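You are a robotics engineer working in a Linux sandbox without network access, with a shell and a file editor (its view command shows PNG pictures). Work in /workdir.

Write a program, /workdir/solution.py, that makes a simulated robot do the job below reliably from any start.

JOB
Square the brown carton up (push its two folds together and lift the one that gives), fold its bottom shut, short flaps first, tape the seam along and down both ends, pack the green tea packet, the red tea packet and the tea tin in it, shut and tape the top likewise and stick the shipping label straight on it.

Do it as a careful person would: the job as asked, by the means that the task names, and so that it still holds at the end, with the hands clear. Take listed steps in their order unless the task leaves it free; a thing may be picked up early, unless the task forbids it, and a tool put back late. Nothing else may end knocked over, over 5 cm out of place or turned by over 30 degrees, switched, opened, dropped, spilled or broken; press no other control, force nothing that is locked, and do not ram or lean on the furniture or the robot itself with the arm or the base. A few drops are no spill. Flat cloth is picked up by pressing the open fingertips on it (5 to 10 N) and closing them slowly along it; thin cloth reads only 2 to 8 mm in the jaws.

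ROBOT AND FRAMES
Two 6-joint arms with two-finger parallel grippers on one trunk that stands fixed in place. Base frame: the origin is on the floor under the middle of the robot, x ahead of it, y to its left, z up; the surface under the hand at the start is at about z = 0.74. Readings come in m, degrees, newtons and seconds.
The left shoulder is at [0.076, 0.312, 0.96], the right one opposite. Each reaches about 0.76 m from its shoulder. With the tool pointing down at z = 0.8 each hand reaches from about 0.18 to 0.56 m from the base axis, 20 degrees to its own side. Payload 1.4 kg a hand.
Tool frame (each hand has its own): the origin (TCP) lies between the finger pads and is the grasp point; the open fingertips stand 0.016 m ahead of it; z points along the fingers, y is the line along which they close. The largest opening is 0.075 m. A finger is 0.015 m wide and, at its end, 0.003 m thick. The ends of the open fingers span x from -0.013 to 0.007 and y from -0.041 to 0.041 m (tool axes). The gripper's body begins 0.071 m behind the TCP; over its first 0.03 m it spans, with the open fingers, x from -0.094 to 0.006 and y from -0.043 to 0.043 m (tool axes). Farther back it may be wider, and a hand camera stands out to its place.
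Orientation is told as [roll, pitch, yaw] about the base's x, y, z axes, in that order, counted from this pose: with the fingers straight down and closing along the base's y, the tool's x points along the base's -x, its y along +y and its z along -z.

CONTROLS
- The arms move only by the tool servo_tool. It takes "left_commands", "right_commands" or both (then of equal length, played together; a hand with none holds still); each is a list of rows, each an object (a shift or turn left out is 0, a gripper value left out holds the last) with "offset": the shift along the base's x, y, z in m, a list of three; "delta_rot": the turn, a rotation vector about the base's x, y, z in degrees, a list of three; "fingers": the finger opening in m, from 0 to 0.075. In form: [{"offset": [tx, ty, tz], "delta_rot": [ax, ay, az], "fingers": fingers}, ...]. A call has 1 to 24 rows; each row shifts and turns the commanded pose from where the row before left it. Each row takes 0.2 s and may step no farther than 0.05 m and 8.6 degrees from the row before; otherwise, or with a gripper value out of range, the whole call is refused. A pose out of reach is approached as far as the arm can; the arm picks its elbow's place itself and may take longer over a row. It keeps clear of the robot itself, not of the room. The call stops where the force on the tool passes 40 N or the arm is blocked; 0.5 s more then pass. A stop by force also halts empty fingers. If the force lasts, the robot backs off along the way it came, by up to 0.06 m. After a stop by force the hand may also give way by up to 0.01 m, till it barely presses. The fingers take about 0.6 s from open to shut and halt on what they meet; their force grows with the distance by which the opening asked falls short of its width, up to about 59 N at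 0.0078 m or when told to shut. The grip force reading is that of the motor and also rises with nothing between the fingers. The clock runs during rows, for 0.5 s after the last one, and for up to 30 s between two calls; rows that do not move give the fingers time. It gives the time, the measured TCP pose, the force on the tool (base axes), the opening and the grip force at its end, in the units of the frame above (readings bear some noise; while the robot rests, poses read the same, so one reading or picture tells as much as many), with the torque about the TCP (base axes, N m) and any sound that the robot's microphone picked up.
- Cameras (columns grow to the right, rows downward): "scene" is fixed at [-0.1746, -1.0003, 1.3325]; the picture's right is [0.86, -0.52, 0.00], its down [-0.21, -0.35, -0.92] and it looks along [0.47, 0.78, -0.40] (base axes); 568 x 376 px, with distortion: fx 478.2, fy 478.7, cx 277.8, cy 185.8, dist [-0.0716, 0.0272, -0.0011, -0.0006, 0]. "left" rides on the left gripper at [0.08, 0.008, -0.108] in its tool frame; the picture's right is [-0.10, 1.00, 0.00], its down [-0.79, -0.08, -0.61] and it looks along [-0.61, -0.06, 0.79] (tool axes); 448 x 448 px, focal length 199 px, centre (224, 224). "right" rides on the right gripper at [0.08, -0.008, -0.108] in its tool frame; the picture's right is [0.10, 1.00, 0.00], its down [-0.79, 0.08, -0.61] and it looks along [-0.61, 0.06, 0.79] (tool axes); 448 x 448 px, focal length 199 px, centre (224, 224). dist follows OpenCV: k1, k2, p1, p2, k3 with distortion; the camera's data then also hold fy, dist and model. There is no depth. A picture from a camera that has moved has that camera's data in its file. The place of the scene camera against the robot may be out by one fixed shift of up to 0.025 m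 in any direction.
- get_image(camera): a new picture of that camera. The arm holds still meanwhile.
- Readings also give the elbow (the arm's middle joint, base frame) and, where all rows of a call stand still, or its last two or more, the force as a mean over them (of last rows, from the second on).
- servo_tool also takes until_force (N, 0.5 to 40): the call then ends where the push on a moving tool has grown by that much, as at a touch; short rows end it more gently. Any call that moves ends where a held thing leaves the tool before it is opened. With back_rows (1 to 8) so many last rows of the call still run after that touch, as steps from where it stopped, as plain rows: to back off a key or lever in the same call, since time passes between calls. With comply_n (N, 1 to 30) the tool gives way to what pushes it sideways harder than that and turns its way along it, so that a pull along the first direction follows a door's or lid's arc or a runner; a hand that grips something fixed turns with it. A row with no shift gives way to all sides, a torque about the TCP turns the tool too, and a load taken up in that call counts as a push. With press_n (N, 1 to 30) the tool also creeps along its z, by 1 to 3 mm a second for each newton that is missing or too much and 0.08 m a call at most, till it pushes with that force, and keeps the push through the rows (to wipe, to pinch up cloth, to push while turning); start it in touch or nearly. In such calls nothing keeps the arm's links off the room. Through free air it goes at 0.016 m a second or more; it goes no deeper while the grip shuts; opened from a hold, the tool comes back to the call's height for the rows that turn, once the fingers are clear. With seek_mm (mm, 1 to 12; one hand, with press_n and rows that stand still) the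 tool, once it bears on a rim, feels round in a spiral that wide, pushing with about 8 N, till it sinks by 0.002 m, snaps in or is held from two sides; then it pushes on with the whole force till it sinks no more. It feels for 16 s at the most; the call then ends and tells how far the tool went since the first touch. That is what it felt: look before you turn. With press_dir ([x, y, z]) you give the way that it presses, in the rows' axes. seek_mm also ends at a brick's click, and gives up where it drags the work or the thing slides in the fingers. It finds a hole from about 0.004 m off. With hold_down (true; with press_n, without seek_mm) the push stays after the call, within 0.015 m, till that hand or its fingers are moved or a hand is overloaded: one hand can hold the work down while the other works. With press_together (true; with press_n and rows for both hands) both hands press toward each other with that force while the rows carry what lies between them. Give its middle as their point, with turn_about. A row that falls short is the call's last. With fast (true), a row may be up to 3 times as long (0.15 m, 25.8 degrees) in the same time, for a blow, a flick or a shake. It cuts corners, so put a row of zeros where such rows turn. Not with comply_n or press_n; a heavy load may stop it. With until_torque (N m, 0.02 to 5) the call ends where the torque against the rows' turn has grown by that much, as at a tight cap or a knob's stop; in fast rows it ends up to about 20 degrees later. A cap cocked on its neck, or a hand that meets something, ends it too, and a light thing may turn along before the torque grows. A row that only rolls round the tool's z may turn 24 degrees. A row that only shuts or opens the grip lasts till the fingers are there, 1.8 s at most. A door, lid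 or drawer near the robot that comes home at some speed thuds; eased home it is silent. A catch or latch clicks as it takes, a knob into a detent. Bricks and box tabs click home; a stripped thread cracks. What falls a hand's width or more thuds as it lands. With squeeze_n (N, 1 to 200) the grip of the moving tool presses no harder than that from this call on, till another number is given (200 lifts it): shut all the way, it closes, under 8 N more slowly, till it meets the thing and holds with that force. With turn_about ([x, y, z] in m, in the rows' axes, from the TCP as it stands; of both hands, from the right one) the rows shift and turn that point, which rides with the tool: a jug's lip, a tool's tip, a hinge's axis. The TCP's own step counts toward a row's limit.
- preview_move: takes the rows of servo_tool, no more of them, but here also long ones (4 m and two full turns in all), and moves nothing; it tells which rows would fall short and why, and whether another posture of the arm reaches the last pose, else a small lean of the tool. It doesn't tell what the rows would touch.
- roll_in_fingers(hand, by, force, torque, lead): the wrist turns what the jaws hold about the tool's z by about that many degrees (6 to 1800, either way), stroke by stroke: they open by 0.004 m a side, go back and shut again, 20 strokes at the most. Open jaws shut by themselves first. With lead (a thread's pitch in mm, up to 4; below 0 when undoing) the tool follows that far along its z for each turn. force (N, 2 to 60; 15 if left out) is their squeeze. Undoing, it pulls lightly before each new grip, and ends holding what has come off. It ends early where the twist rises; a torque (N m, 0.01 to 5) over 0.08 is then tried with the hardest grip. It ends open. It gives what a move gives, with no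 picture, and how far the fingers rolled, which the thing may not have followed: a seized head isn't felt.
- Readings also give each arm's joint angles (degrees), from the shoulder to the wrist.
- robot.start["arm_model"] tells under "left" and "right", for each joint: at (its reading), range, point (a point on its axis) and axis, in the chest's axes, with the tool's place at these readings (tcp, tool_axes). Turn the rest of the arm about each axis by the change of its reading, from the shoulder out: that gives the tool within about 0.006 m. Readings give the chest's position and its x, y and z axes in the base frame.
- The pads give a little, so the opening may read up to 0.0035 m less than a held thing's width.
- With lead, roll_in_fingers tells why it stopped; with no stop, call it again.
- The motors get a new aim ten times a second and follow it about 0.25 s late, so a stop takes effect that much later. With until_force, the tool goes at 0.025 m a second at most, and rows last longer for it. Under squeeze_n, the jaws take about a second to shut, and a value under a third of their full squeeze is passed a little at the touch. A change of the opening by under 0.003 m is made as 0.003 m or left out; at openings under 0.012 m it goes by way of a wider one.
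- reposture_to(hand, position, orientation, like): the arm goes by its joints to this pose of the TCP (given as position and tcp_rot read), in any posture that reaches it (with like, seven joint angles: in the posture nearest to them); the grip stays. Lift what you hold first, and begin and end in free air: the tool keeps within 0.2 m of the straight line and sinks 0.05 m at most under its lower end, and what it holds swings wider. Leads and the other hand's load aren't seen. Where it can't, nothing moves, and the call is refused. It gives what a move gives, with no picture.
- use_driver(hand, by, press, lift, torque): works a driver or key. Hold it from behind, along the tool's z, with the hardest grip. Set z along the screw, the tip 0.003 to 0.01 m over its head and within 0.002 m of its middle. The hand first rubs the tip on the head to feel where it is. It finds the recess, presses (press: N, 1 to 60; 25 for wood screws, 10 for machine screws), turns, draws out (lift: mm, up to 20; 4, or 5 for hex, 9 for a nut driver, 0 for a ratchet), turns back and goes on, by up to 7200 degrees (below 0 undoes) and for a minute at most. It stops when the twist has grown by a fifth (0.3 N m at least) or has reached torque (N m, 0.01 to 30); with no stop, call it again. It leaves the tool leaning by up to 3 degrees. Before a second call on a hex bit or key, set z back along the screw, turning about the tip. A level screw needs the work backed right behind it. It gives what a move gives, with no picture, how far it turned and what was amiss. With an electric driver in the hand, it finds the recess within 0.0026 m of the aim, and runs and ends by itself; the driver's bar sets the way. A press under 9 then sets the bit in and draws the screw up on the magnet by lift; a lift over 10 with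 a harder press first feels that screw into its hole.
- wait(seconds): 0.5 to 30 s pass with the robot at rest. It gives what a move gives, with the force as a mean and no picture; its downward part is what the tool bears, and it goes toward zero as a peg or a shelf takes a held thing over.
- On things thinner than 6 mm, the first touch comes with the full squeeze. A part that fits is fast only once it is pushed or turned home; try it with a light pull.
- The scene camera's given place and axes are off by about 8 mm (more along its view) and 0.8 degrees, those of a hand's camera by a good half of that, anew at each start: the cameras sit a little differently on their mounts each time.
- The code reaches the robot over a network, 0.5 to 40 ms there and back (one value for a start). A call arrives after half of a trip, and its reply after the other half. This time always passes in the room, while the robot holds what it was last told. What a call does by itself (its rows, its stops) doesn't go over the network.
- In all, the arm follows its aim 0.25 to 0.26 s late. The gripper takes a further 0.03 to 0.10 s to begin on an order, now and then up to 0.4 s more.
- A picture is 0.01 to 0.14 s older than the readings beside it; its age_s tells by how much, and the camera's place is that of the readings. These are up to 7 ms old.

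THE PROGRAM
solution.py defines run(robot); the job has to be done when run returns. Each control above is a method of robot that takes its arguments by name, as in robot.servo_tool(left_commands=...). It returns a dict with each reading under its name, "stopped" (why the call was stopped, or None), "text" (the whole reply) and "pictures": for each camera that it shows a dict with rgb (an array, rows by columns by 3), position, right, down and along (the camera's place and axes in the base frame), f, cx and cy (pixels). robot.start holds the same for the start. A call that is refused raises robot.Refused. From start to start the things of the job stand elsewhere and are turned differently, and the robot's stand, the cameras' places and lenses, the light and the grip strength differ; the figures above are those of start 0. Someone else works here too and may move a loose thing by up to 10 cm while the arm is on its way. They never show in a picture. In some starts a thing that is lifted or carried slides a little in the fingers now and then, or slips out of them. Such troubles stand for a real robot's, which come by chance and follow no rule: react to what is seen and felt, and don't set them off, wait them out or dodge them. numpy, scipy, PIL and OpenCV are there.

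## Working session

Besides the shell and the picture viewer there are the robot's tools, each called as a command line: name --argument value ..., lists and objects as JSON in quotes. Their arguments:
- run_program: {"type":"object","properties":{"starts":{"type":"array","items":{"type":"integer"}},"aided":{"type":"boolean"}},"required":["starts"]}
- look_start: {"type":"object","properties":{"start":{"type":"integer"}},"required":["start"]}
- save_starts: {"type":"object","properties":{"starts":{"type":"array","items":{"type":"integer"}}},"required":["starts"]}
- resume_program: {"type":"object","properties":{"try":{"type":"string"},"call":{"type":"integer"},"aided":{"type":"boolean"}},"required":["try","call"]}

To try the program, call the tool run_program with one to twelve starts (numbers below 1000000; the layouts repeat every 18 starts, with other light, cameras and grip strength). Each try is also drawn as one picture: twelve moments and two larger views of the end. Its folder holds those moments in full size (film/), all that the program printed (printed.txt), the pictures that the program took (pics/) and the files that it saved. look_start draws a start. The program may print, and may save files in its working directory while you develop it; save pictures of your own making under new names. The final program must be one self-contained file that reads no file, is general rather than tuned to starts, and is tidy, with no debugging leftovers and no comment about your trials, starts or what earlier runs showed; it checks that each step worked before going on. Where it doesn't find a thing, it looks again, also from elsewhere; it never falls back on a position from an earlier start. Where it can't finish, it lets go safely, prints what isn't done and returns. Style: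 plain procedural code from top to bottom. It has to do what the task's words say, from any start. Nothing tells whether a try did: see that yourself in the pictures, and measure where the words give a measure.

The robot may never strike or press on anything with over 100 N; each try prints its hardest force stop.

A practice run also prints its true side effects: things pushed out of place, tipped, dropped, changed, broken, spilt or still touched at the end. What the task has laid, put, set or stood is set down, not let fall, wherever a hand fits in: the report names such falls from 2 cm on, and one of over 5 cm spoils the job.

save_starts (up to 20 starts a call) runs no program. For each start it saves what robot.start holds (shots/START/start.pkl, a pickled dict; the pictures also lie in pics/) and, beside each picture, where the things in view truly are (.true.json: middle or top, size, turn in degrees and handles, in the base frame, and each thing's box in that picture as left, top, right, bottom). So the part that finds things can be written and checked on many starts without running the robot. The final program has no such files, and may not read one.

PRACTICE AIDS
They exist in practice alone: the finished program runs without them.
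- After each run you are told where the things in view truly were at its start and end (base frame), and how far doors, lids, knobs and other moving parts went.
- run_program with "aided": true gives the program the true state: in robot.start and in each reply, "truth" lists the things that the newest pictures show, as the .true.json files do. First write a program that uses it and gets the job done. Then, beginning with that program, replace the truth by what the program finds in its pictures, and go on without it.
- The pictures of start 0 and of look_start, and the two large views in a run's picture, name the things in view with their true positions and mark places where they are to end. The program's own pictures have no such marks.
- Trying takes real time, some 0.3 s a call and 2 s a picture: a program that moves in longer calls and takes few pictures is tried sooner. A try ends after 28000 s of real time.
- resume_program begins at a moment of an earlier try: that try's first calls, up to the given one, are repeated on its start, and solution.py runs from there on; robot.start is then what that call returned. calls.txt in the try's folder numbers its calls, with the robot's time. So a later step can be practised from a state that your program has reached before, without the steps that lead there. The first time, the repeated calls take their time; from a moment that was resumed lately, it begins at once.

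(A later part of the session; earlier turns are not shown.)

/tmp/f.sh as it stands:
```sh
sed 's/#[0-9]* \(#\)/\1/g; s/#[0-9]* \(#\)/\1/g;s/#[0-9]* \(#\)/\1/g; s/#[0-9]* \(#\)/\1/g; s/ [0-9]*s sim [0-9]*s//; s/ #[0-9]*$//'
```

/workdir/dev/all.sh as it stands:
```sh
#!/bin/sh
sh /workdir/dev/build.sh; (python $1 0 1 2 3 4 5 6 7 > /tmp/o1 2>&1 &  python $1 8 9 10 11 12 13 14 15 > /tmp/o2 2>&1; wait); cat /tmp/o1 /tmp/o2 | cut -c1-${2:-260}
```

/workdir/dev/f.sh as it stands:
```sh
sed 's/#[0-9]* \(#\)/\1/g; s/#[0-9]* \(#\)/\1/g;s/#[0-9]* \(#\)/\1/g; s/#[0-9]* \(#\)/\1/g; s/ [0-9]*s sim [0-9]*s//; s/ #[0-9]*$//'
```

```bash
cd /workdir && cat src/1_base.py src/4_motion.py
```

```text
"""Sets a flat carton up, tapes its bottom, packs the tea, tapes its top and labels it.

Lengths are in m, angles in degrees, forces in N, places in the base frame. The things are
found by fitting their edges to the pictures, and the same fit calibrates the arms and the
cameras. The carton's own axes are `along` (its length, to the left), `across` (its width,
away from the robot) and up.
"""
import re
from collections import namedtuple
from functools import lru_cache
from types import SimpleNamespace

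import cv2
import numpy as np
from scipy.spatial.transform import Rotation

X, Y, Z = EYE = np.eye(3)
TABLE = 0.74
SIDES = {"left": 1, "right": -1}
OTHER = {"left": "right", "right": "left"}
OPEN = 0.075

S = SimpleNamespace()  # all that is known of the robot and the room

Solid = namedtuple("Solid", "centre axes half colour round", defaults=(None, False))
Aim = namedtuple("Aim", "point axes force opening", defaults=(0 * Z, None))


class Trouble(Exception):
    """A step did not work."""


# ---------------------------------------------------------------- geometry

def unit(vector):
    return vector / np.linalg.norm(vector, axis=-1, keepdims=True)


def turn(vector):
    """The matrices of rotation vectors."""
    vector = np.radians(vector)
    angle = np.linalg.norm(vector, axis=-1)[..., None, None] / np.pi
    skew = np.cross(EYE, vector[..., None, :])
    return EYE + np.sinc(angle) * skew + np.sinc(angle / 2) ** 2 / 2 * skew @ skew


def turn_between(start, end):
    """The rotation vectors that take one set of axes to another."""
    return Rotation.from_matrix(end @ np.swapaxes(start, -1, -2)).as_rotvec(degrees=True)


def apply(axes, vector):
    return (axes @ np.asarray(vector)[..., None])[..., 0]


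def swing(first, second, angle):
    """The direction that lies `angle` from `first`, toward `second`."""
    return np.cos(np.radians(angle)) * first + np.sin(np.radians(angle)) * second


def heading(vector):
    return np.degrees(np.arctan2(vector[..., 1], vector[..., 0]))


def wrap(angle, period=360):
    return (angle + period / 2) % period - period / 2


def pointing(tilt, toward, roll):
    """Tool axes whose fingers lean from straight down toward a heading."""
    return turn(np.multiply.outer(toward, Z)) @ turn(np.multiply.outer(180 - tilt, Y)) @ turn(np.multiply.outer(roll, Z))


def leaning(along, sideways, ahead, twist):
    """Tool axes that point down and close along a direction, then lean toward it, lean ahead and twist."""
    return turn((heading(along) - 90 + twist) * Z) @ turn((180 - ahead) * Y) @ turn(-sideways * X)


def box(low, high, colour=None):
    low, high = np.array(low, float), np.array(high, float)
    return Solid((low + high) / 2, EYE, tuple((high - low) / 2), colour)


def corners(solids):
    signs = np.array([(x, y, z) for x in (-1, 1) for y in (-1, 1) for z in (-1, 1)])
    return np.vstack([s.centre + (signs * s.half) @ s.axes.T for s in solids])


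def clearance(balls, solids):
    """How far each ball (x, y, z, radius) is from the nearest solid."""
    least = np.full(balls.shape[:-1], 1.0)
    for s in solids:
        beyond = np.abs((balls[..., :3] - s.centre) @ s.axes) - s.half
        if s.round:
            beyond[..., 0] = np.linalg.norm(beyond[..., :2] + s.half[0], axis=-1) - s.half[0]
            beyond[..., 1] = -1
        least = np.minimum(least, np.linalg.norm(np.maximum(beyond, 0), axis=-1) + np.minimum(beyond.max(-1), 0))
    return least - balls[..., 3]


def ball_gap(first, second):
    apart = np.linalg.norm(first[..., :, None, :3] - second[..., None, :, :3], axis=-1)
    return (apart - first[..., :, None, 3] - second[..., None, :, 3]).min((-1, -2))


# ---------------------------------------------------------------- the arms

FEET = {"left": np.array([0.06, 0.3, 0.96]), "right": np.array([0.06, -0.3, 0.96])}
SHOULDER, UPPER_ARM, FOREARM, WRIST, HAND, CRANK, ELBOW_BEND = 0.02, 0.264, 0.2523, 0.074, 0.1663, 0.044, 13.77
LOWEST = np.array([-148, -88, 25, -88, 2, -118])
HIGHEST = np.array([173, 118, 175, 88, 178, 118])
STIFFNESS = np.array([300, 330, 200, 20, 13, 9])  # N m per radian
FRICTION_LAG = np.array([0.05, 0.15, 0.15, 0.6, 0.7, 0.7])
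FINGERTIP = np.array([-0.002, 0, 0.016])

# The calibration holds for each arm the errors of its joints (6), of its foot's place (3) and
# lean (2) and of its camera's place (3) and turn (3); then those of the scene camera (3 + 3).
SLOTS = {"left": slice(0, 17), "right": slice(17, 34), "scene": slice(34, 40)}
ARM_DOUBT = [1, 1.2, 1.2, 2.5, 2.5, 2.5] + [0.004] * 3 + [0.4] * 2 + [0.006] * 3 + [0.3] * 3
CALIBRATION_DOUBT = np.array(ARM_DOUBT * 2 + [0.012] * 3 + [0.6] * 3)
NOMINAL = np.zeros(17)


def arm(hand, joints, errors=None):
    """The shoulder, elbow, forearm end and wrist, the TCP and the tool axes at joint readings."""
    errors = S.calibration[SLOTS[hand]] if errors is None else errors
    yaw, lift, elbow, pitch, side, roll = np.moveaxis(joints + errors[:6], -1, 0)[..., None]
    lean = turn([errors[9], errors[10], 0])
    out, left, up = swing(X, Y, yaw) @ lean.T, swing(Y, -X, yaw) @ lean.T, lean[:, 2]
    pitch = lift + elbow + pitch
    points = [FEET[hand] + errors[6:9] + SHOULDER * out]
    for length, angle in ((UPPER_ARM, lift), (FOREARM, lift + elbow - ELBOW_BEND), (WRIST, pitch)):
        points.append(points[-1] + length * swing(up, out, angle))
    x, y, z = swing(out, -up, pitch), swing(swing(up, out, pitch), left, side), swing(-left, swing(up, out, pitch), side)
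    x, y = swing(x, y, roll), swing(y, -x, roll)
    return points, points[-1] + HAND * z + CRANK * x, np.stack([x, y, z], -1)


def solve(hand, tcp, axes, errors=None):
    """The joint readings for tool poses, and the degrees left to the nearest joint limit."""
    errors = S.calibration[SLOTS[hand]] if errors is None else errors
    lean = turn([errors[9], errors[10], 0])
    x, z = axes[..., 0] @ lean, axes[..., 2] @ lean
    wrist = (tcp - FEET[hand] - errors[6:9]) @ lean - HAND * z - CRANK * x
    yaw = heading(wrist)
    out, left = swing(X, Y, yaw[..., None]), swing(Y, -X, yaw[..., None])
    pitch = np.arctan2((z * out).sum(-1), z[..., 2]) % (2 * np.pi)
    reach = (wrist * out).sum(-1) - SHOULDER - WRIST * np.sin(pitch)
    rise = wrist[..., 2] - WRIST * np.cos(pitch)
    stretch = (reach ** 2 + rise ** 2 - UPPER_ARM ** 2 - FOREARM ** 2) / (2 * UPPER_ARM * FOREARM)
    bend = np.arccos(np.clip(stretch, -1, 1))
    lift = np.degrees(np.arctan2(reach, rise) - np.arctan2(FOREARM * np.sin(bend), UPPER_ARM + FOREARM * np.cos(bend)))
    elbow, pitch = np.degrees(bend) + ELBOW_BEND, np.degrees(pitch)
    unrolled = swing(out, -Z, pitch[..., None])
    roll = np.degrees(np.arctan2((np.cross(unrolled, x) * z).sum(-1), (unrolled * x).sum(-1)))
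    side = np.degrees(np.arccos(np.clip(-(z * left).sum(-1), -1, 1)))
    joints = np.stack([yaw, lift, elbow, pitch - lift - elbow, side, roll], -1) - errors[:6]
    spare = np.minimum(joints - LOWEST, HIGHEST - joints).min(-1) - 100 * np.maximum(stretch - 1, 0)
    return joints, spare


def tool_at(hand, joints):
    """The working point and axes: those of the fingertips, or of what the hand carries."""
    _, tcp, axes = arm(hand, joints)
    point, frame = S.tool[hand]
    return tcp + axes @ point, axes @ frame


def joints_for(hand, points, axes):
    point, frame = S.tool[hand]
    return solve(hand, points - axes @ frame.T @ point, axes @ frame.T)


def reading(hand):
    axes = Rotation.from_euler("xyz", S.reply[hand + "_tcp_rot"], degrees=True).as_matrix() * [-1, 1, -1]
    return np.array(S.reply[hand + "_position"]), axes


def read_joints(hand):
    return solve(hand, *reading(hand), NOMINAL)[0]


def where(hand):
    return tool_at(hand, read_joints(hand))


TIP_BALLS = 6  # the first balls of a hand are the ends of its fingers


def hand_balls(opening):
    finger = [(-0.002, 0.002, 0.010, 0.006), (-0.006, 0.003, -0.003, 0.010), (-0.013, 0.005, -0.022, 0.014),
              (-0.004, 0.009, -0.052, 0.015), (-0.035, 0.009, -0.055, 0.015)]
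    balls = [(x, side * (opening / 2 + y), z, radius) for x, y, z, radius in finger for side in (-1, 1)]
    balls += [(x, y, -0.087, 0.02) for x in (-0.075, -0.044, -0.013) for y in (-0.025, 0.025)]
    balls += [(-0.044, 0, z, 0.035) for z in (-0.12, -0.155, -0.19)]
    balls += [(x, 0, -0.115, radius) for x, radius in ((0.015, 0.012), (0.05, 0.012), (0.086, 0.019))]
    return np.array(balls)


def arm_balls(hand, joints, opening=None):
    """Balls that cover the hand, the arm and what the hand carries."""
    points, tcp, axes = arm(hand, joints)
    local = np.vstack([hand_balls(S.opening[hand] if opening is None else opening), S.load[hand]])
    centres = [tcp[..., None, :] + local[:, :3] @ np.swapaxes(axes, -1, -2)]
    radii = list(local[:, 3])
    for start, end, count, radius in zip(points, points[1:], (4, 5, 2), (0.045, 0.042, 0.04)):
        share = np.linspace(0, 1, count + 1)[1:, None]
        centres.append(start[..., None, :] + share * (end - start)[..., None, :])
        radii += [radius] * count
    centres = np.concatenate(centres, -2)
    return np.concatenate([centres, np.broadcast_to(radii, centres.shape[:-1])[..., None]], -1)


def arms_gap(first, second):
    """The gap between two arms' balls. The robot keeps a gripper's body farther off the other arm and its elbow."""
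    gap = ball_gap(first, second)
    for body, links in ((first[..., 14:16, :], second), (second[..., 14:16, :], first)):
        gap = np.minimum(gap, np.minimum(ball_gap(body, links[..., -11:, :]) - 0.075, ball_gap(body, links[..., -8:-7, :]) - 0.11))
    return gap


# ---------------------------------------------------------------- moving

def send(paths, openings, options):
    """Makes one call out of the first rows of joint angles. Gives how many of them it got through."""
    paths = {hand: np.vstack([S.sent[hand], path[:24]]) for hand, path in paths.items()}
    parts, commands = 1, {}
    for hand, path in paths.items():
        _, tcp, axes = arm(hand, path, NOMINAL)
        length = np.maximum(np.linalg.norm(np.diff(tcp, axis=0), axis=1) / 0.045, np.linalg.norm(turn_between(axes[:-1], axes[1:]), axis=1) / 8)
        parts = np.maximum(parts, np.ceil(length).astype(int))
    times = np.concatenate([k + np.linspace(0, 1, count + 1)[1:] for k, count in enumerate(parts)])[:24]
    for hand, path in paths.items():
        rows = np.array([np.interp(np.r_[0, times], np.arange(len(path)), column) for column in path.T]).T
        _, tcp, axes = arm(hand, rows, NOMINAL)
        commands[hand + "_commands"] = [{"offset": shift.tolist(), "delta_rot": twist.tolist()}
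                                        for shift, twist in zip(np.diff(tcp, axis=0), turn_between(axes[:-1], axes[1:]))]
        for row, time in zip(commands[hand + "_commands"], times):
            opening = openings[hand][int(np.ceil(time)) - 1]
            if opening is not None:
                row["fingers"] = S.opening[hand] = float(opening)
        S.sent[hand] = rows[-1]
    S.reply = S.robot.servo_tool(**commands, **options)
    S.heard += str(S.reply.get("heard") or "")
    if S.reply["stopped"]:
        S.sent.update({hand: read_joints(hand) for hand in paths})
        row = re.search(r"row (\d+)", S.reply["stopped"])
        times = np.r_[0, times][:int(row[1]) if row else 1]
    return int(times[-1])


def play(paths, openings, **options):
    """Sends the arms along rows of joint angles. Gives why they were stopped, or None."""
    rows = {hand: [] for hand in paths}
    for hand, path in paths.items():
        for joints in path:
            S.trend[hand] = np.clip(S.trend[hand] + (joints - S.joints[hand]) / 0.8, -1, 1)
            S.joints[hand] = joints
            rows[hand].append(joints + FRICTION_LAG * S.trend[hand])
    done, stopped = 0, None
    while done < len(path) and not stopped:
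        done += send({hand: rows[hand][done:] for hand in paths}, {hand: openings[hand][done:] for hand in paths}, options)
        stopped = S.reply["stopped"]
        check_grips()
        if stopped and "held thing" in stopped:
            stopped = None  # the fingers only came off the carton
    if stopped:
        for hand in paths:
            resume_from_reading(hand)
    return stopped


def check_grips():
    """Notes where the carried things are now. One that has slipped out lies below that place."""
    for hand, name in list(S.carried.items()):
        S.things[name] = state_of(*where(hand))
        if S.reply[hand + "_finger_gap"] < GRIPPED[name] - 0.01:
            S.things[name][2:5] = GUN_HEIGHT if name == "tape gun" else BOARD_TOP, 0, 0
            forget_load(hand)
            raise Trouble(f"the {name} slipped out of the fingers")


def forget_load(hand):
    S.carried.pop(hand, None)
    S.load[hand] = np.zeros((0, 4))


def resume_from_reading(hand):
    S.sent[hand] = S.joints[hand] = read_joints(hand)
    S.bias[hand], S.trend[hand], S.aim[hand] = np.zeros(6), np.zeros(6), Aim(*where(hand))


def loaded(hand, joints, forces):
    """The joint angles to ask for so that the working point bears with these forces."""
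    points = tool_at(hand, joints[:, None] + 0.01 * np.eye(7, 6))[0]
    torques = np.einsum("njk,nk->nj", (points[:, :6] - points[:, 6:]) / np.radians(0.01), forces)
    return joints + np.degrees(torques / STIFFNESS)


def move(*moments, step=0.025, stoppable=False, **options):
    """Leads the hands in straight lines through the aims of the moments.

    A moment is a dict with an aim for each moving hand and, where that changes, the carton's state."""
    legs = {hand: [S.aim[hand]] + [moment[hand] for moment in moments] for hand in SIDES if hand in moments[0]}
    counts = 1
    for leg in legs.values():
        counts = np.maximum(counts, [int(max(np.linalg.norm(b.point - a.point) / step, np.linalg.norm(b.force - a.force) / 3,
                                             np.linalg.norm(turn_between(a.axes, b.axes)) / min(7, 400 * step)) + 0.99)
                                     for a, b in zip(leg, leg[1:])])
    rows, openings = {}, {}
    for hand, leg in legs.items():
        points, axes, forces, openings[hand] = [], [], [], []
        for a, b, count in zip(leg, leg[1:], counts):
            share = np.linspace(0, 1, count + 1)[1:, None]
            points.append(a.point + share * (b.point - a.point))
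            axes.append(turn(share * turn_between(a.axes, b.axes)) @ a.axes)
            forces.append(a.force + share * (b.force - a.force))
            openings[hand] += [b.opening] * count
        joints, spare = joints_for(hand, np.vstack(points), np.vstack(axes))
        if spare.min() < -2:
            raise Trouble(f"the {hand} hand cannot reach")
        rows[hand] = np.clip(loaded(hand, joints, np.vstack(forces)) + S.bias[hand], LOWEST - 5 * np.eye(6)[2], HIGHEST)
    S.aim.update({hand: leg[-1]._replace(opening=None) for hand, leg in legs.items()})
    S.push.update({hand: leg[-1].force for hand, leg in legs.items()})
    stopped = play(rows, openings, **options)
    if "carton" in moments[-1]:
        S.things["carton"] = moments[-1]["carton"].copy()
    if stopped and not stoppable:
        raise Trouble(f"the arm was stopped: {stopped}")
    return stopped


def use(hand, point=FINGERTIP, frame=EYE):
    """Makes another point and other axes of the tool the ones that aims refer to."""
    old_point, old_frame = S.tool[hand]
    axes = S.aim[hand].axes @ old_frame.T
    S.aim[hand] = S.aim[hand]._replace(point=S.aim[hand].point + axes @ (point - old_point), axes=axes @ frame)
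    S.tool[hand] = point, frame


def shifted(hand, shift, force=0 * Z, opening=None):
    return Aim(S.aim[hand].point + shift, S.aim[hand].axes, force, opening)


def withdraw(hands, length):
    """Draws hands back along their fingers, and toward the robot where they would not reach."""
    moment = {}
    for hand in hands:
        point, axes = S.aim[hand][:2]
        ends = point - length * axes @ S.tool[hand][1][2] + np.linspace(0, 0.6, 7)[:, None] * length * unit((FEET[hand] - point) * [1, 1, 0])
        moment[hand] = Aim(ends[np.argmax(np.minimum(joints_for(hand, ends, np.array([axes] * 7))[1], 3))], axes)
    move(moment)


def trim(hands, gain=0.8, bearing=None):
    """Corrects for how far the hands are off their aims, but not in a direction where they bear."""
    for hand in hands:
        point, axes = S.aim[hand][:2]
        if bearing is not None:
            point = point + bearing * ((where(hand)[0] - point) @ bearing)
        S.bias[hand] = np.clip(S.bias[hand] + gain * (joints_for(hand, point, axes)[0] - read_joints(hand)), -6, 6)


def lag(hand):
    return np.linalg.norm(where(hand)[0] - S.aim[hand].point)


def settle(*hands):
    """Brings hands that are in free air onto their aims."""
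    for _ in range(3):
        if max(map(lag, hands)) < 0.0015:
            break
        trim(hands)
        move({hand: S.aim[hand] for hand in hands})


def creep(hand, aim, stride=0.02, near_enough=0):
    """Leads a hand straight to its aim in short strides, and gives up where something is in the way."""
    start, way = S.aim[hand], aim.point - S.aim[hand].point
    count = int(np.linalg.norm(way) / stride) + 1
    for share in np.arange(1, count + 1) / count:
        axes = turn(share * turn_between(start.axes, aim.axes)) @ start.axes
        move({hand: Aim(start.point + share * way, axes, aim.force * (share == 1))}, step=0.01)
        point = where(hand)[0]
        if lag(hand) > 0.006 and (aim.point - point) @ unit(way) < near_enough:
            return
        if (S.aim[hand].point - point) @ unit(way) > 0.012 or lag(hand) > 0.025:
            raise Trouble(f"something is in the {hand} hand's way")
        trim([hand], 0.7, unit(way))


def grip(hand, opening, **options):
    """Opens or shuts the fingers and gives the gap that they reach."""
    play({hand: [S.joints[hand]] * 4}, {hand: [opening] * 4}, **options)
    return S.reply[hand + "_finger_gap"]


def wait(seconds):
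    parts = int(np.ceil(seconds / 30))
    for _ in range(parts):
        S.reply = S.robot.wait(seconds=seconds / parts)


def room(without=()):
    """What the arms keep clear of: the table, what stands behind the work, and the things."""
    lean = turn(20 * Y)
    back = Solid(np.array([S.far, 0, TABLE]) + 0.5 * lean[:, 0], lean, (0.5, 2, 2))
    return [box((0, -2, 0), (2, 2, TABLE)), back] + S.unknown + ROBOT_BODY[1:] + all_solids(list(without) + list(S.carried.values()))


def freedom(hand, joints, solids, opening=None):
    """How far an arm at these joint angles is from the solids and from the other arm."""
    balls = arm_balls(hand, joints, opening)
    plinth = clearance(balls[..., :-11, :], ROBOT_BODY[:1]).min(-1)
    return np.minimum(np.minimum(clearance(balls, solids).min(-1), plinth), arms_gap(balls, arm_balls(OTHER[hand], read_joints(OTHER[hand]))))


def route(hand, goal, opening):
    """A short smooth way in joint angles that keeps clear of everything, or None."""
    start, solids, random = read_joints(hand), room(), np.random.default_rng(0)
    opening = max(opening or 0, S.opening[hand])
    share = np.linspace(0, 1, 33)[:, None]
    blend = np.hstack([(1 - share) ** 3, 3 * share * (1 - share) ** 2, 3 * share ** 2 * (1 - share), share ** 3])
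    ends = freedom(hand, np.array([start, goal]), solids, opening) - 0.004
    needed = np.minimum(0.03, np.minimum(ends[0] + 0.2 * share[:, 0] ** 1.5, ends[1] + 0.2 * (1 - share[:, 0]) ** 1.5))
    controls = np.linspace(start, goal, 4)[None]
    for attempt in range(30):
        ways = blend @ controls
        lack = np.maximum(needed - freedom(hand, ways, solids, opening), 0).sum(1)
        lack += np.maximum(np.maximum(LOWEST - ways, ways - HIGHEST).max((1, 2)) - 2, 0) / 100
        best = np.argmin(lack * 1e4 + np.linalg.norm(np.diff(ways, axis=1), axis=2).sum(1))
        if lack[best] == 0:
            return ways[best]
        controls = controls[best] + random.normal(size=(24, 4, 6)) * [[0], [1], [1], [0]] * random.uniform(0, 25, (24, 1, 1))
        controls[0] = np.linalg.lstsq(blend, ways[best], rcond=None)[0]
    return None


def travel(moment):
    """Takes the hands through free air to their aims, one after the other."""
    aims = {hand: moment[hand] for hand in SIDES if hand in moment}
    waiting = dict(aims)
    for k, hand in enumerate(list(aims) * 3):
        if hand not in waiting:
            continue
        other, (goal, spare) = OTHER[hand], joints_for(hand, *aims[hand][:2])
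        if spare < -2:
            raise Trouble(f"the {hand} hand cannot reach")
        taken = arms_gap(arm_balls(hand, goal, aims[hand].opening), arm_balls(other, read_joints(other))) < 0.002
        way = None if taken else route(hand, goal, aims[hand].opening)
        if way is not None:
            follow(hand, way, waiting.pop(hand).opening)
        elif (k > 0 or other not in aims) and not S.push[other].any():
            park(other)
            waiting |= {other: aims[other]} if other in aims else {}
    if waiting:
        raise Trouble("no free way for the arm")


def follow(hand, way, opening=None):
    speed = 5 if hand in S.carried else 7
    length = np.r_[0, np.cumsum(np.abs(np.diff(way, axis=0)).max(1) + 1e-6)]
    marks = length[-1] * (1 - np.cos(np.linspace(0, np.pi, int(1.3 * length[-1] / speed) + 3)[1:])) / 2
    rows = np.array([np.interp(marks, length, column) for column in way.T]).T
    S.bias[hand], S.aim[hand] = np.zeros(6), Aim(*tool_at(hand, way[-1]))
    stopped = play({hand: rows}, {hand: [opening] * len(rows)})
    if not stopped and lag(hand) > 0.012 and S.carried.get(hand) != "tape gun":
        S.sent[hand] = S.joints[hand] = read_joints(hand)  # a row that fell short has shifted the commanded pose
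        stopped = play({hand: np.linspace(S.joints[hand], way[-1], 4)[1:]}, {hand: [None] * 3})
    if stopped:
        raise Trouble(f"the arm was stopped: {stopped}")


def park(hand):
    """Draws an arm back to its own side."""
    way = route(hand, np.array([SIDES[hand] * 15, -25, 105, 60, 90, 0]), None)
    if way is None:
        raise Trouble("no free way for the arm")
    follow(hand, way)


def adapt(moments, leeway, tools=None, without=()):
    """Turns the hands about their fingertips as little as reach and room ask for, through all moments.

    `leeway` gives for each hand the turns (in its axes) that cost 1 each. Gives the cost and the tools."""
    tools = {hand: S.tool[hand] if hand in S.carried else (FINGERTIP, EYE) for hand in leeway} | (tools or {})
    solids = room(["carton", *without]) + ROBOT_BODY[:1]
    cartons = [solids_of("carton", moment.get("carton")) for moment in moments]
    columns = np.cumsum([0] + [len(turns) for turns in leeway.values()])

    def tool_for(hand, shares):
        twist = np.broadcast_to(EYE, (len(shares), 3, 3))
        for share, vector in zip(shares.T, leeway[hand]):
            twist = turn(-share[:, None] * vector) @ twist
        return FINGERTIP + twist @ (tools[hand][0] - FINGERTIP), twist @ tools[hand][1]

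    def cost(trials):
        total, balls = (trials ** 2).sum(1), {}
        for hand, first, last in zip(leeway, columns, columns[1:]):
            point, frame = tool_for(hand, trials[:, first:last])
            opening = S.opening[hand]
            for k, moment in enumerate(moments):
                if hand in moment:
                    opening = opening if moment[hand].opening is None else moment[hand].opening
                    axes = moment[hand].axes @ np.swapaxes(frame, 1, 2)
                    joints, spare = solve(hand, moment[hand].point - apply(axes, point), axes)
                    balls[hand, k] = arm_balls(hand, joints, opening)
                    gap = clearance(balls[hand, k][:, TIP_BALLS:len(hand_balls(0))], cartons[k] + solids).min(1)
                    gap = np.minimum(gap, clearance(balls[hand, k][:, -11:], cartons[k] + solids[:-1]).min(1) - 0.01)
                    gap = np.minimum(gap, clearance(balls[hand, k][:, 2:TIP_BALLS], solids[1:]).min(1) + 0.006)
                    if (OTHER[hand], k) in balls:
                        gap = np.minimum(gap, arms_gap(balls[hand, k], balls[OTHER[hand], k]) + 0.002)
                    total += (np.maximum(8 - spare, 0) / 2) ** 2 + (np.maximum(0.008 - gap, 0) / 0.003) ** 2
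        return total

    random, best = np.random.default_rng(0), np.zeros((1, columns[-1]))
    for scale in (1, 1, 0.7, 0.5, 0.35, 0.25, 0.15, 0.1):
        if not columns[-1] or cost(best[:1])[0] < 0.3:
            break
        spread = scale * random.normal(size=(120, columns[-1])) * (random.random((120, columns[-1])) < 0.7)
        trials = np.vstack([best, best[random.integers(len(best), size=120)] + spread])
        best = trials[np.argsort(cost(trials))[:5]]
    return cost(best[:1])[0], {hand: tuple(part[0] for part in tool_for(hand, best[:1, first:last]))
                               for hand, first, last in zip(leeway, columns, columns[1:])}


def turn_hands(moments, leeway, tools=None, without=()):
    for hand, tool in adapt(moments, leeway, tools, without)[1].items():
        use(hand, *tool)


def face(hand, target, distance, near=None, slant=Z):
    """Takes a hand's camera to where it sees the target from about a slant, with joint angles near the given ones."""
    random, near = np.random.default_rng(0), read_joints(hand) if near is None else near
    tilt, toward, roll, stretch = random.uniform([0, -180, -180, 0.75], [65, 180, 180, 1.25], (12000, 4)).T
    sight = pointing(tilt, toward, roll)
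    axes, aslant = sight @ turn(7 * Y), np.degrees(np.arccos(-sight[:, :, 2] @ unit(slant)))
    joints, spare = solve(hand, target - apply(axes, S.mount[hand][0] + (distance * stretch)[:, None] * unit(Z - 0.12 * X)), axes)
    cost = (((joints - near) / [30, 40, 40, 40, 40, 50]) ** 2).sum(1) + ((stretch - 1) / 0.15) ** 2 + 1000 * (spare < 5)
    cost += (aslant / (40 if slant is Z else 12)) ** 4
    best = np.argsort(cost)[:300]
    cost = cost[best] + 1000 * np.maximum(0.04 - freedom(hand, joints[best], room()), 0)
    travel({hand: Aim(*tool_at(hand, joints[best[cost.argmin()]]))})


def glance(hand, target, distance, near=None):
    face(hand, target, distance, near)
    wait(0.5)
    return snap(hand)


def back_off():
    """Takes the hands out of touch: first against the way they pushed, then up."""
    for step in ("sideways", "up"):
        paths = {}
        for hand in SIDES:
            resume_from_reading(hand)
            if step == "sideways":
                ways = [-0.015 * unit(S.push[hand] * [1, 1, 0] + 1e-6 * Z)]
            else:
                ways = [0.05 * unit(Z * rise - reading(hand)[1][:, 2]) for rise in (0.2, 1, 5)]
            if freedom(hand, S.joints[hand], room()) < 0.03 and (step == "up" or S.push[hand][:2].any()):
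                joints, spare = joints_for(hand, S.aim[hand].point + ways, np.array([S.aim[hand].axes] * len(ways)))
                best = np.argmax(freedom(hand, joints, room()) + np.minimum(spare, 0))
                paths[hand] = np.linspace(S.joints[hand], np.clip(joints[best], LOWEST, HIGHEST), 6)[1:]
        if paths:
            play(paths, {hand: [None] * 5 for hand in paths})
    for hand in SIDES:
        resume_from_reading(hand)
        S.push[hand] = 0 * Z
```

```bash
cd /workdir && cat src/2_things.py src/6_square.py src/9_run.py
```

```text
# ---------------------------------------------------------------- the things

# A thing's state begins with its place and its roll, pitch and yaw. The carton's goes on with
# the angle between its walls and with the angles of its flaps (0 is open, 90 is shut).
ROLL, YAW, WALLS = 3, 5, 6
BOTTOM, TOP = np.arange(7, 11), np.arange(11, 15)  # two long flaps, then two short ones
LENGTH, WIDTH, LONG_HINGE, SHORT_HINGE, FLAP, CARD = 0.21, 0.15, 0.0505, 0.047, 0.075, 0.0033
BOARD_TOP = TABLE + 0.008
GUN_HEIGHT = BOARD_TOP + 0.029
ITEMS = ("green tea packet", "red tea packet", "tea tin")
GRIPPED = {"green tea packet": 0.051, "red tea packet": 0.051, "tea tin": 0.049, "tape gun": 0.021, "label": 0}  # the fingers' gap


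def disc(x, y, low, high, radius, colour):
    return Solid(np.array([x, y, (low + high) / 2]), EYE, (radius, radius, (high - low) / 2), colour, True)


SHAPES = {
    "green tea packet": [box((-0.0475, -0.026, 0), (0.0475, 0.026, 0.04), "green")],
    "red tea packet": [box((-0.0475, -0.026, 0), (0.0475, 0.026, 0.04), "red")],
    "tea tin": [disc(0, 0, 0, 0.041, 0.025, "yellow")],
    "feeder": [box((-0.023, -0.059, 0), (0.084, 0.059, 0.0735), "black"), box((-0.057, -0.038, 0.0735), (0.057, 0.038, 0.0755), "white")],
    "label": [box((-0.057, -0.038, -0.0005), (0.057, 0.038, 0.0005), "white")],
    "tea board": [box((-0.165, -0.11, 0), (0.165, 0.11, 0.008), "card")],
    "gun board": [box((-0.165, -0.1, 0), (0.165, 0.1, 0.008), "card")],
    "tape gun": [box((-0.29, 0.0255, -0.019), (-0.166, 0.0465, 0.0155), "red"),  # the handle; the roller is the origin
                 disc(-0.1055, 0.0608, -0.022, 0.0245, 0.0536, "tape"),
                 disc(-0.1055, 0.0608, 0.021, 0.0259, 0.0368, "red"),
                 disc(0, 0, -0.024, 0.025, 0.012, None)],
}
ROBOT_BODY = [box((-0.07, -0.4, 0.76), (0.17, 0.4, 0.852)), box((-0.06, -0.03, 0.852), (0, 0.03, 1.5))]


def carton_plates(state):
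    """Each wall followed by its bottom and top flap: front, back, left, right."""
    short, outward = swing(-X, Y, state[WALLS]), swing(Y, X, state[WALLS])
    walls = [(-WIDTH / 2 * short, X, -Y, LENGTH, LONG_HINGE), (WIDTH / 2 * short, X, Y, LENGTH, LONG_HINGE),
             (LENGTH / 2 * X, short, outward, WIDTH, SHORT_HINGE), (-LENGTH / 2 * X, short, -outward, WIDTH, SHORT_HINGE)]
    plates = []
    for (middle, along, out, length, hinge), bottom, top in zip(walls, state[BOTTOM], state[TOP]):
        middle = middle + CARD / 2 * out
        plates.append(Solid(middle, np.array([along, out, Z]).T, (length / 2, CARD / 2, hinge), "card"))
        for up, angle in ((-Z, bottom), (Z, top)):
            reach = swing(up, -out, angle)
            plates.append(Solid(middle + hinge * up + FLAP / 2 * reach, np.array([along, swing(out, up, angle), reach]).T,
                                (length / 2 - 0.003, CARD / 2, FLAP / 2), "card"))
    return plates


def axes_of(state):
    return turn(state[YAW] * Z) @ turn(state[4] * Y) @ turn(state[ROLL] * X)


def state_of(point, axes):
    return np.r_[point, Rotation.from_matrix(axes).as_euler("xyz", degrees=True)]


def solids_of(name, state=None):
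    state = S.things[name] if state is None else state
    axes = axes_of(state)
    shape = carton_plates(state) if name == "carton" else SHAPES[name]
    return [s._replace(centre=state[:3] + axes @ s.centre, axes=axes @ s.axes) for s in shape]


def resting(name, state):
    """The state raised or lowered till the thing stands on the table."""
    state = state.copy()
    state[2] += TABLE - corners(solids_of(name, state))[:, 2].min()
    return state


def all_solids(without=()):
    return [s for name in S.things if name not in without for s in solids_of(name)]


@lru_cache(None)
def rim(half, is_round):
    """Points on the edges of a box or a disc, each with the edge's direction."""
    if is_round:
        angles = np.linspace(0, 360, int(half[0] * 700), endpoint=False)[:, None]
        return np.vstack([np.hstack([half[0] * swing(X, Y, angles) + up * half[2] * Z, swing(Y, -X, angles)]) for up in (-1, 1)])
    rows = []
    for axis in range(3):
        count = int(half[axis] / 0.005)
        for first, second in ((-1, -1), (-1, 1), (1, -1), (1, 1)):
            rows += [np.r_[np.roll([(2 * k + 1) / count - 1, first, second], axis) * half, EYE[axis]] for k in range(count)]
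    return np.array(rows)


def outline(solids):
    rims = [rim(s.half, s.round) for s in solids]
    return (np.vstack([s.centre + r[:, :3] @ s.axes.T for s, r in zip(solids, rims)]),
            np.vstack([r[:, 3:] @ s.axes.T for s, r in zip(solids, rims)]))


def hidden(eye, points, solids):
    """Which points lie behind or in one of the solids."""
    covered = np.zeros(len(points), bool)
    for s in solids:
        start, ray, half = (eye - s.centre) @ s.axes, (points - eye) @ s.axes + 1e-12, np.array(s.half) - 0.0004
        first, second = (-half - start) / ray, (half - start) / ray
        enter, leave = np.minimum(first, second), np.maximum(first, second)
        if s.round:
            square = (ray[:, :2] ** 2).sum(1)
            nearest = -ray[:, :2] @ start[:2] / square
            chord = np.sqrt(np.maximum(nearest ** 2 - (start[:2] @ start[:2] - half[0] ** 2) / square, 0))
            enter[:, 0], leave[:, 0] = nearest - chord, nearest + chord
        covered |= enter.max(1) < np.minimum(leave.min(1), 1)
    return covered


# ---------------------------------------------------------------- squaring the carton up

ANY_WAY = [15 * X, 15 * Y, 30 * Z]  # the leeway of a hand that works with its shut fingertips
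SET = 0.62  # the share of a bend that a fold keeps


def carton_axes():
    along = swing(X, Y, S.things["carton"][YAW])
    return S.things["carton"][:3].copy(), along, np.cross(along, Z)


def placed(point, yaw, roll=None):
    """The carton's state when it stands at another place."""
    state = S.things["carton"].copy()
    state[[0, 1, ROLL, YAW]] = point[0], point[1], state[ROLL] if roll is None else roll, yaw
    return resting("carton", state)


def lying(walls, slide=0):
    """The state of the carton on its side at another angle of the walls, its lowest wall slid along."""
    state, along = S.things["carton"].copy(), carton_axes()[1]
    state[:3] += WIDTH / 2 * (swing(-along, Z, walls) - swing(-along, Z, state[WALLS])) + slide * along
    state[WALLS] = walls
    return resting("carton", state)


def drag_flat(goal):
    """Slides the flat carton under the fingertips of both hands to a place, square to the robot."""
    def pressing(state, rise, force):
        along = swing(X, Y, state[YAW])
        return {hand: Aim(np.r_[state[:2], TABLE + 0.012 + rise] + side * 0.08 * along, leaning(along, -side * 20, 12, side * 15), force, 0)
                for hand, side in SIDES.items()} | dict(carton=state)

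    def plan():
        start, end = S.things["carton"].copy(), placed(goal, 90)
        return [pressing(start, 0.07, 0 * Z), pressing(start, 0.01, 0 * Z), pressing(start, 0, -5 * Z),
                pressing(end, 0, 2 * unit(end - start)[:3] * [1, 1, 0] - 5 * Z), pressing(end, 0, -4 * Z), pressing(end, 0.06, 0 * Z)]

    _, near, down, slide, rest, away = approach(plan, dict.fromkeys(SIDES, ANY_WAY))
    move(near)
    settle(*SIDES)
    move(down, slide, step=0.01)
    trim(SIDES, 0.8, Z)
    move(rest)
    move(away)


def stopping(walls, push, slide=0, lift=0):
    """The left fingertips stop the carton at its left fold. Also gives its right fold and the push there."""
    state, along = lying(walls, slide), carton_axes()[1]
    half = WIDTH / 2 * swing(-along, Z, walls) - LENGTH / 2 * along
    foot = (state[:3] - half + 0.003 * along) * [1, 1, 0] + (TABLE + 0.002 + lift) * Z
    force = push * unit(half) if lift else 0.7 * push * (unit(half) @ along) * along - 5 * Z
    left = Aim(foot, leaning(along, np.interp(walls, [82, 87], [-26, -42]), 8, 20), force, 0)
    return dict(left=left, carton=state), state[:3] + half + lift / 2 * Z, -push * unit(half)


def push_at(walls):
    return np.interp(walls, [10, 15, 22, 30, 45, 60, 82], [24, 19, 15, 13, 11, 9, 7])


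def squeezing(walls, push, drop):
    """The shut right fingertips reach below the right fold and push it toward the left one."""
    (moment, fold, force), along = stopping(walls, push), carton_axes()[1]
    lean, drop = walls / 3, drop + 0.0001 * walls
    tip = fold - drop * Z + (drop * np.tan(np.radians(lean - 8)) - 0.003 - CARD * walls / 90) * along
    return dict(moment, right=Aim(tip, leaning(along, lean, 8, -15), force, 0))


def cradling(walls, push, slide=0, lift=0):
    """The right fold lies in the open right jaws: one finger is beside it, the other on the upper wall."""
    (moment, fold, force), along = stopping(walls, push, slide, lift), carton_axes()[1]
    axes = leaning(along, 18, 10, -8)
    drop = 0.07 * axes[2, 1] - CARD
    tip = fold - drop * Z + (drop * np.tan(np.radians(min(18, 90 - walls))) - CARD) * along
    return dict(moment, right=Aim(tip + 0.035 * axes[:, 1], axes, force, 0.07))


def beside_folds(moment):
    """The moments in which the hands come down beside the two folds."""
    left, right, along = moment["left"], moment["right"], carton_axes()[1]
    return [dict(left=Aim(left.point + 0.005 * along + rise * Z, left.axes, down * Z, 0),
                 right=right._replace(point=right.point - 0.012 * along - rise * right.axes[:, 2] + 0.004 * Z * (right.opening > 0)))
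            for rise, down in ((0.07, 0), (0.014, 0), (0, -6))]


def come_down(plan, leeway):
    """Sets the hands beside the folds. The carton will slide up to the left one, so it is noted there."""
    _, near, down, *_ = approach(plan, leeway)
    move(near)
    settle(*SIDES)
    move(down, step=0.005)
    trim(["right"])
    along = carton_axes()[1]
    S.things["carton"][:3] += along * (0.005 + (where("left")[0] - down["left"].point) @ along)
    return plan()[3:]


def break_open():
    """Pushes the two folds together and lifts the right one, so that the carton stays a little open."""
    walls = S.things["carton"][WALLS] if S.things["carton"][WALLS] > 5 else 2
    drop = min(WIDTH * np.sin(np.radians(walls)) + 0.001, 0.015)
    stages = [(2 + push / 7, push) for push in (4, 10, 16, 21, 26, 27)] if walls == 2 else [(walls, 4), (walls, 10)]
    stages += [(angle, push_at(angle)) for angle in (10, 15, 22, 30, 45, 60, 72, 82) if angle > walls]
    for moment in come_down(lambda: beside_folds(squeezing(walls, 0, drop)) + [squeezing(*stage, drop) for stage in stages],
                            {"left": [6 * X, 12 * Y, 15 * Z], "right": [20 * Y, 30 * Z]}):
        move(moment, step=0.01, stoppable=True)
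        reached, along = moment["carton"][WALLS], carton_axes()[1]
        if abs((where("right")[0] - moment["right"].point) @ along) > 0.035:
            break
        trim(["right"], 0.7, along if reached < 25 else swing(-along, Z, reached))
    move(*[dict(right=squeezing(angle, 0, 0.02)["right"], carton=lying(angle)) for angle in (70, 55, 40, 25, 15) if angle < reached],
         dict(right=squeezing(min(reached, 15), -3, drop)["right"], carton=lying(min(reached, 15))), step=0.015)
    move(dict(left=shifted("left", 0.008 * Y + 0.004 * Z), right=shifted("right", -0.025 * Y)))
    withdraw(SIDES, 0.07)


def crease():
    """Raises the walls beyond square and holds them there, so that they spring back to square."""
    def raise_walls(moments, lifted=False):
        for moment in moments:
            move(moment, step=0.012)
            trim(["right"], 0.7, swing(-along, Z, moment["carton"][WALLS]))
            if lifted:
                trim(["left"], 0.8, along)

    def bearing_down(angle, press):
        moment = cradling(angle, 0)
        return dict(right=moment["right"]._replace(force=along - press * Z), carton=moment["carton"])

    walls = S.things["carton"][WALLS]
    angles = [angle for angle in (22, 30, 45, 60, 72, 82) if angle > walls]
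    leeway = {"left": ANY_WAY, "right": [20 * Y]}
    rising = come_down(lambda: beside_folds(cradling(walls, 0)) + [cradling(walls, 3)] + [cradling(angle, push_at(angle)) for angle in angles], leeway)
    along = carton_axes()[1]
    raise_walls(rising)

    # The left hand has to lean out of the wall's way, so the carton slides off the tea's board first.
    slide = min(S.left_end - 0.11 - S.aim["left"].point[1], 0)
    sliding = [cradling(82, 6, share * slide, 0.012) for share in (0, 0, 0.3, 0.6)]
    beyond = [cradling(angle, 6, share * slide, 0.012) for angle, share in ((84, 0.8), (87, 1), (93, 1), (99, 1))]
    raise_walls(sliding, True)
    turn_hands(beyond, leeway)
    raise_walls(beyond, True)

    move(bearing_down(101, 18))
    move(dict(left=shifted("left", 0.01 * along + 0.003 * Z)))
    withdraw(["left"], 0.05)
    park("left")
    peak = np.clip(walls + (93 - walls) / SET, 102, 135)
    move(*[bearing_down(angle, press) for angle, press in zip(np.linspace(101, peak, 4)[1:], (15, 13, 13))], step=0.008)
    wait(50)
    S.bias["right"] *= 0.5
    move(*[bearing_down(angle, 3) for angle in np.linspace(peak, 92, 5)[1:]], step=0.008)
    move(dict(right=shifted("right", 0.025 * Z - 0.015 * along), carton=lying(90)))
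    park("right")
    wait(8)


def look_at_walls():
    look("carton", [lying(angle) for angle in range(2, 125, 8)])


def open_a_little():
    look_at_walls()
    goal = np.array([min(S.spot[0], max(0.42, S.near + 0.045)), S.right_end + 0.023 + (LENGTH + WIDTH) / 2, 0])
    for _ in range(3):
        miss = np.abs(S.things["carton"][[0, 1, YAW]] - [*goal[:2], 90])
        if S.things["carton"][WALLS] > 12 or np.all(miss < [0.025, 0.008, 4]):
            break
        drag_flat(goal)
        look("carton")
    if S.things["carton"][WALLS] < 15:
        break_open()
        look_at_walls()
    if S.things["carton"][WALLS] < 15:
        raise Trouble("the carton stays flat")


def square_up():
    if S.attempt:
        wait(10)
        open_a_little()
    if S.things["carton"][WALLS] < 82:
        crease()
        look_at_walls()
    if not 82 <= S.things["carton"][WALLS] < 105:
        raise Trouble("the carton is not square")


# ---------------------------------------------------------------- the job

STEPS = [("find the things", survey),
         ("push the carton's folds together", open_a_little),
         ("square the carton up", square_up),
         ("turn its bottom up", lambda: turn_over(180, S.spot, 90)),
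         ("fold the short bottom flaps", fold_short_flaps),
         ("fold the long bottom flaps", fold_long_flaps),
         ("tape the bottom", seal),
         ("turn the carton upright", lambda: turn_over(360, S.packing_spot, PACKING_YAW)),
         *[(f"pack the {name}", lambda name=name: pack(name)) for name in ITEMS],
         ("fold the short top flaps", fold_short_flaps),
         ("fold the long top flaps", fold_long_flaps),
         ("tape the top", seal),
         ("lay the tape gun as it was", lay_gun_as_it_was),
         ("stick the label on", stick_label),
         ("draw the hands back", lambda: [park(hand) for hand in SIDES])]


def do(name, step):
    """Tries a step up to three times. Tells whether it worked."""
    for S.attempt in range(3):
        try:
            step()
            return True
        except (Trouble, S.robot.Refused) as trouble:
            print(f"Could not {name}: {trouble}.")
            back_off()
    return False


def run(robot):
    begin(robot)
    for k, (name, step) in enumerate(STEPS):
        if not do(name, step):
            for hand, thing in list(S.carried.items()):
                do(f"put the {thing} back", lambda: hand in S.carried and set_down(hand, S.taken_from[thing]))
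            do(*STEPS[-1])
            print("Not done:", "; ".join(name for name, _ in STEPS[k:]))
            return
```

```bash
cd /workdir && cat dev/dry.py dev/d2.py; K=1,5 sh dev/all.sh dev/d2.py 420 | sh dev/f.sh
```

```text
"""dry run: dry.py first last layouts..."""
import sys,time,copy,traceback; sys.path.insert(0,'/workdir/dev')
from fake import *
L=pickle.load(open('/workdir/dev/layouts_old.pkl','rb'))
OUT=[]; VERB=[0]
def setup(st):
    vars(S).clear(); r=Fake(st); begin(r); D=copy.deepcopy(L[st])
    for k in('things','calibration','information'): setattr(S,k,D[k])
    g=S.things['tape gun']; g[:3]+=axes_of(g)@[0.228,-0.036,0]; g[2]=GUN_HEIGHT; lay_out(); S.attempt=0
    for h in SIDES:
        q=np.array([SIDES[h]*15,-25,105,60,90,0.]); r.P[h]=list(arm(h,q,NOMINAL)[1:])
    S.reply=r.rep()
    for h in SIDES: resume_from_reading(h)
    return r
def who(): return '/'.join(f.name for f in traceback.extract_stack() if f.filename.endswith('main.py') and f.name not in('play','move','approach','follow','travel','do','turn_hands'))
def look2(name,guesses=(),flaps=(),within=0):
    S.views=[]
    if len(guesses)==1: S.things[name]=guesses[0].copy()
    return True
M.look=look2
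_hold=M.hold
def hold2(hand,name,*a):
    S.robot.w[hand]=GRIPPED[name]; return _hold(hand,name,*a)
M.hold=hold2
M.loaded=lambda h,j,f:j
_adapt=M.adapt
def adapt2(*a,**k):
    r=_adapt(*a,**k)
    if who().split('/')[-1]!='adapt' and (r[0]>3 or VERB[0]): OUT.append('%s:c%.0f'%(who().split('/')[-1],r[0]))
    return r
M.adapt=adapt2
_play=M.play
def play2(paths,openings,**o):
    for h,p in paths.items():
        p=np.array(p); b=arm_balls(h,p); sp=np.minimum(p-LOWEST,HIGHEST-p).min()
        n=len(hand_balls(0))
        gap=clearance(np.concatenate([b[:,TIP_BALLS:n],b[:,-11:]],1),room(['carton'])).min()
        ob=arm_balls(OTHER[h],np.array(paths.get(OTHER[h],[read_joints(OTHER[h])])))
        g2=ball_gap(b,ob).min()
        if (sp<1 or gap<0.001 or g2<0.001) and not (OUT and OUT[-1].startswith('%s:%s['%(who().split('/')[-1],h[0]))): OUT.append('%s:%s[sp%.0f room%.0f arm%.0f]'%(who().split('/')[-1],h[0],sp,gap*1000,g2*1000))
    return _play(paths,openings,**o)
M.play=play2
_sw=M.set_within_reach
def sw2(name):
    _sw(name); OUT.append('RELAY%s'%(S.things[name][[0,1,5]]*[1000,1000,1]).round())
M.set_within_reach=sw2
def dry(st,fn):
    r=setup(st); OUT.clear(); t=time.time()
    try: fn()
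    except Trouble as e: OUT.append('TROUBLE %s @%s'%(e,'/'.join(f'{f.name}:{f.lineno}' for f in traceback.extract_tb(e.__traceback__)[1:])))
    print(st,'spot',(S.spot[:2]*1000).round(),'%.0fs sim %.0fs'%(time.time()-t,r.t),' '.join(OUT),flush=True)
def explain(moments,tools):
    out=[]
    for k,m in enumerate(moments):
        cs=solids_of('carton',m.get('carton')); balls={}
        for h in SIDES:
            if h in m and h in tools:
                p,f=tools[h]; ax=m[h].axes@f.T; j,sp=solve(h,m[h].point-ax@p,ax)
                op=[mm[h].opening for mm in moments[:k+1] if h in mm and mm[h].opening is not None]
                b=balls[h]=arm_balls(h,j,op[-1] if op else None); n=len(hand_balls(0)); o=[]
                if sp<5: o.append('sp%.0f(j%d)'%(sp,np.argmin(np.minimum(j-LOWEST,HIGHEST-j))))
                names={**{n_:solids_of(n_) for n_ in S.things if n_!='carton' and n_ not in S.carried.values()},'carton':cs,'room':room(list(S.things))}
                for nm,so in names.items():
                    g=clearance(b[TIP_BALLS:n],so); g2=clearance(b[-11:],so).min()-0.01
                    if g.min()<0.004: o.append('%s%.0f(b%d)'%(nm[:6],g.min()*1000,g.argmin()+TIP_BALLS))
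                    if g2<0.004: o.append('arm-%s%.0f'%(nm[:6],g2*1000))
                if len(balls)==2 and ball_gap(*balls.values())<0.003: o.append('hands%.0f'%(1000*ball_gap(*balls.values())))
                if o: out.append('%d%s:%s'%(k,h[0],','.join(o)))
    return ' '.join(out)
def adapt3(moments,*a,**k):
    r=_adapt(moments,*a,**k)
    if (r[0]>3 or VERB[0]) and 'turn_hands' in [f.name for f in traceback.extract_stack()]: OUT.append('%s:c%.0f{%s}'%(who().split('/')[-1],r[0],explain(moments,r[1]) if r[0]>6 else ''))
    return r
M.adapt=adapt3
import sys; sys.path.insert(0,'/workdir/dev')
from dry import *
import os
A,B=map(int,os.environ.get('K','1,99').split(','))
def f():
    if A>2: S.things['carton'][WALLS]=90; S.things['carton']=placed(S.spot if A<8 else S.packing_spot,90 if A<8 else 100,90 if A==3 else 180 if A<8 else 360)
    if A>4: S.things['carton'][BOTTOM[2:]]=88
    if A>5: S.things['carton'][BOTTOM[:2]]=53 if A==6 else 90
    if A==7: S.things['carton'][YAW]=122
    if A>10:
        for n in ITEMS: S.things[n][:2]=S.spot[:2]
    if A>11: S.things['carton'][TOP[2:]]=88
    if A>12: S.things['carton'][TOP[:2]]=53 if A==13 else 90
    if A>13: S.things['carton'][YAW]=122
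    S.things['carton']=resting('carton',S.things['carton'])
    for k,(n,s) in enumerate(STEPS):
        if A<=k<=B: OUT.append('#%d'%k); s()
for st in map(int,sys.argv[1:]): dry(st,f)
0 spot [420. -96.]
1 spot [ 420. -197.]
2 spot [420. -93.]
3 spot [ 420. -186.]
4 spot [ 480. -297.] #1 drag_flat:c13{} #2 TROUBLE the left hand cannot reach @f:17/square_up:1393/crease:1350/raise_walls:1330/move:749
5 spot [ 420. -103.] #1 come_down:c3{} #2 come_down:c5{}
6 spot [ 420. -246.]
7 spot [ 370. -141.]
8 spot [ 420. -103.]
9 spot [ 425. -229.]
10 spot [ 412. -166.]
11 spot [ 424. -148.]
12 spot [ 420. -195.]
13 spot [ 382. -191.]
14 spot [ 439. -161.]
15 spot [ 420. -143.]
```

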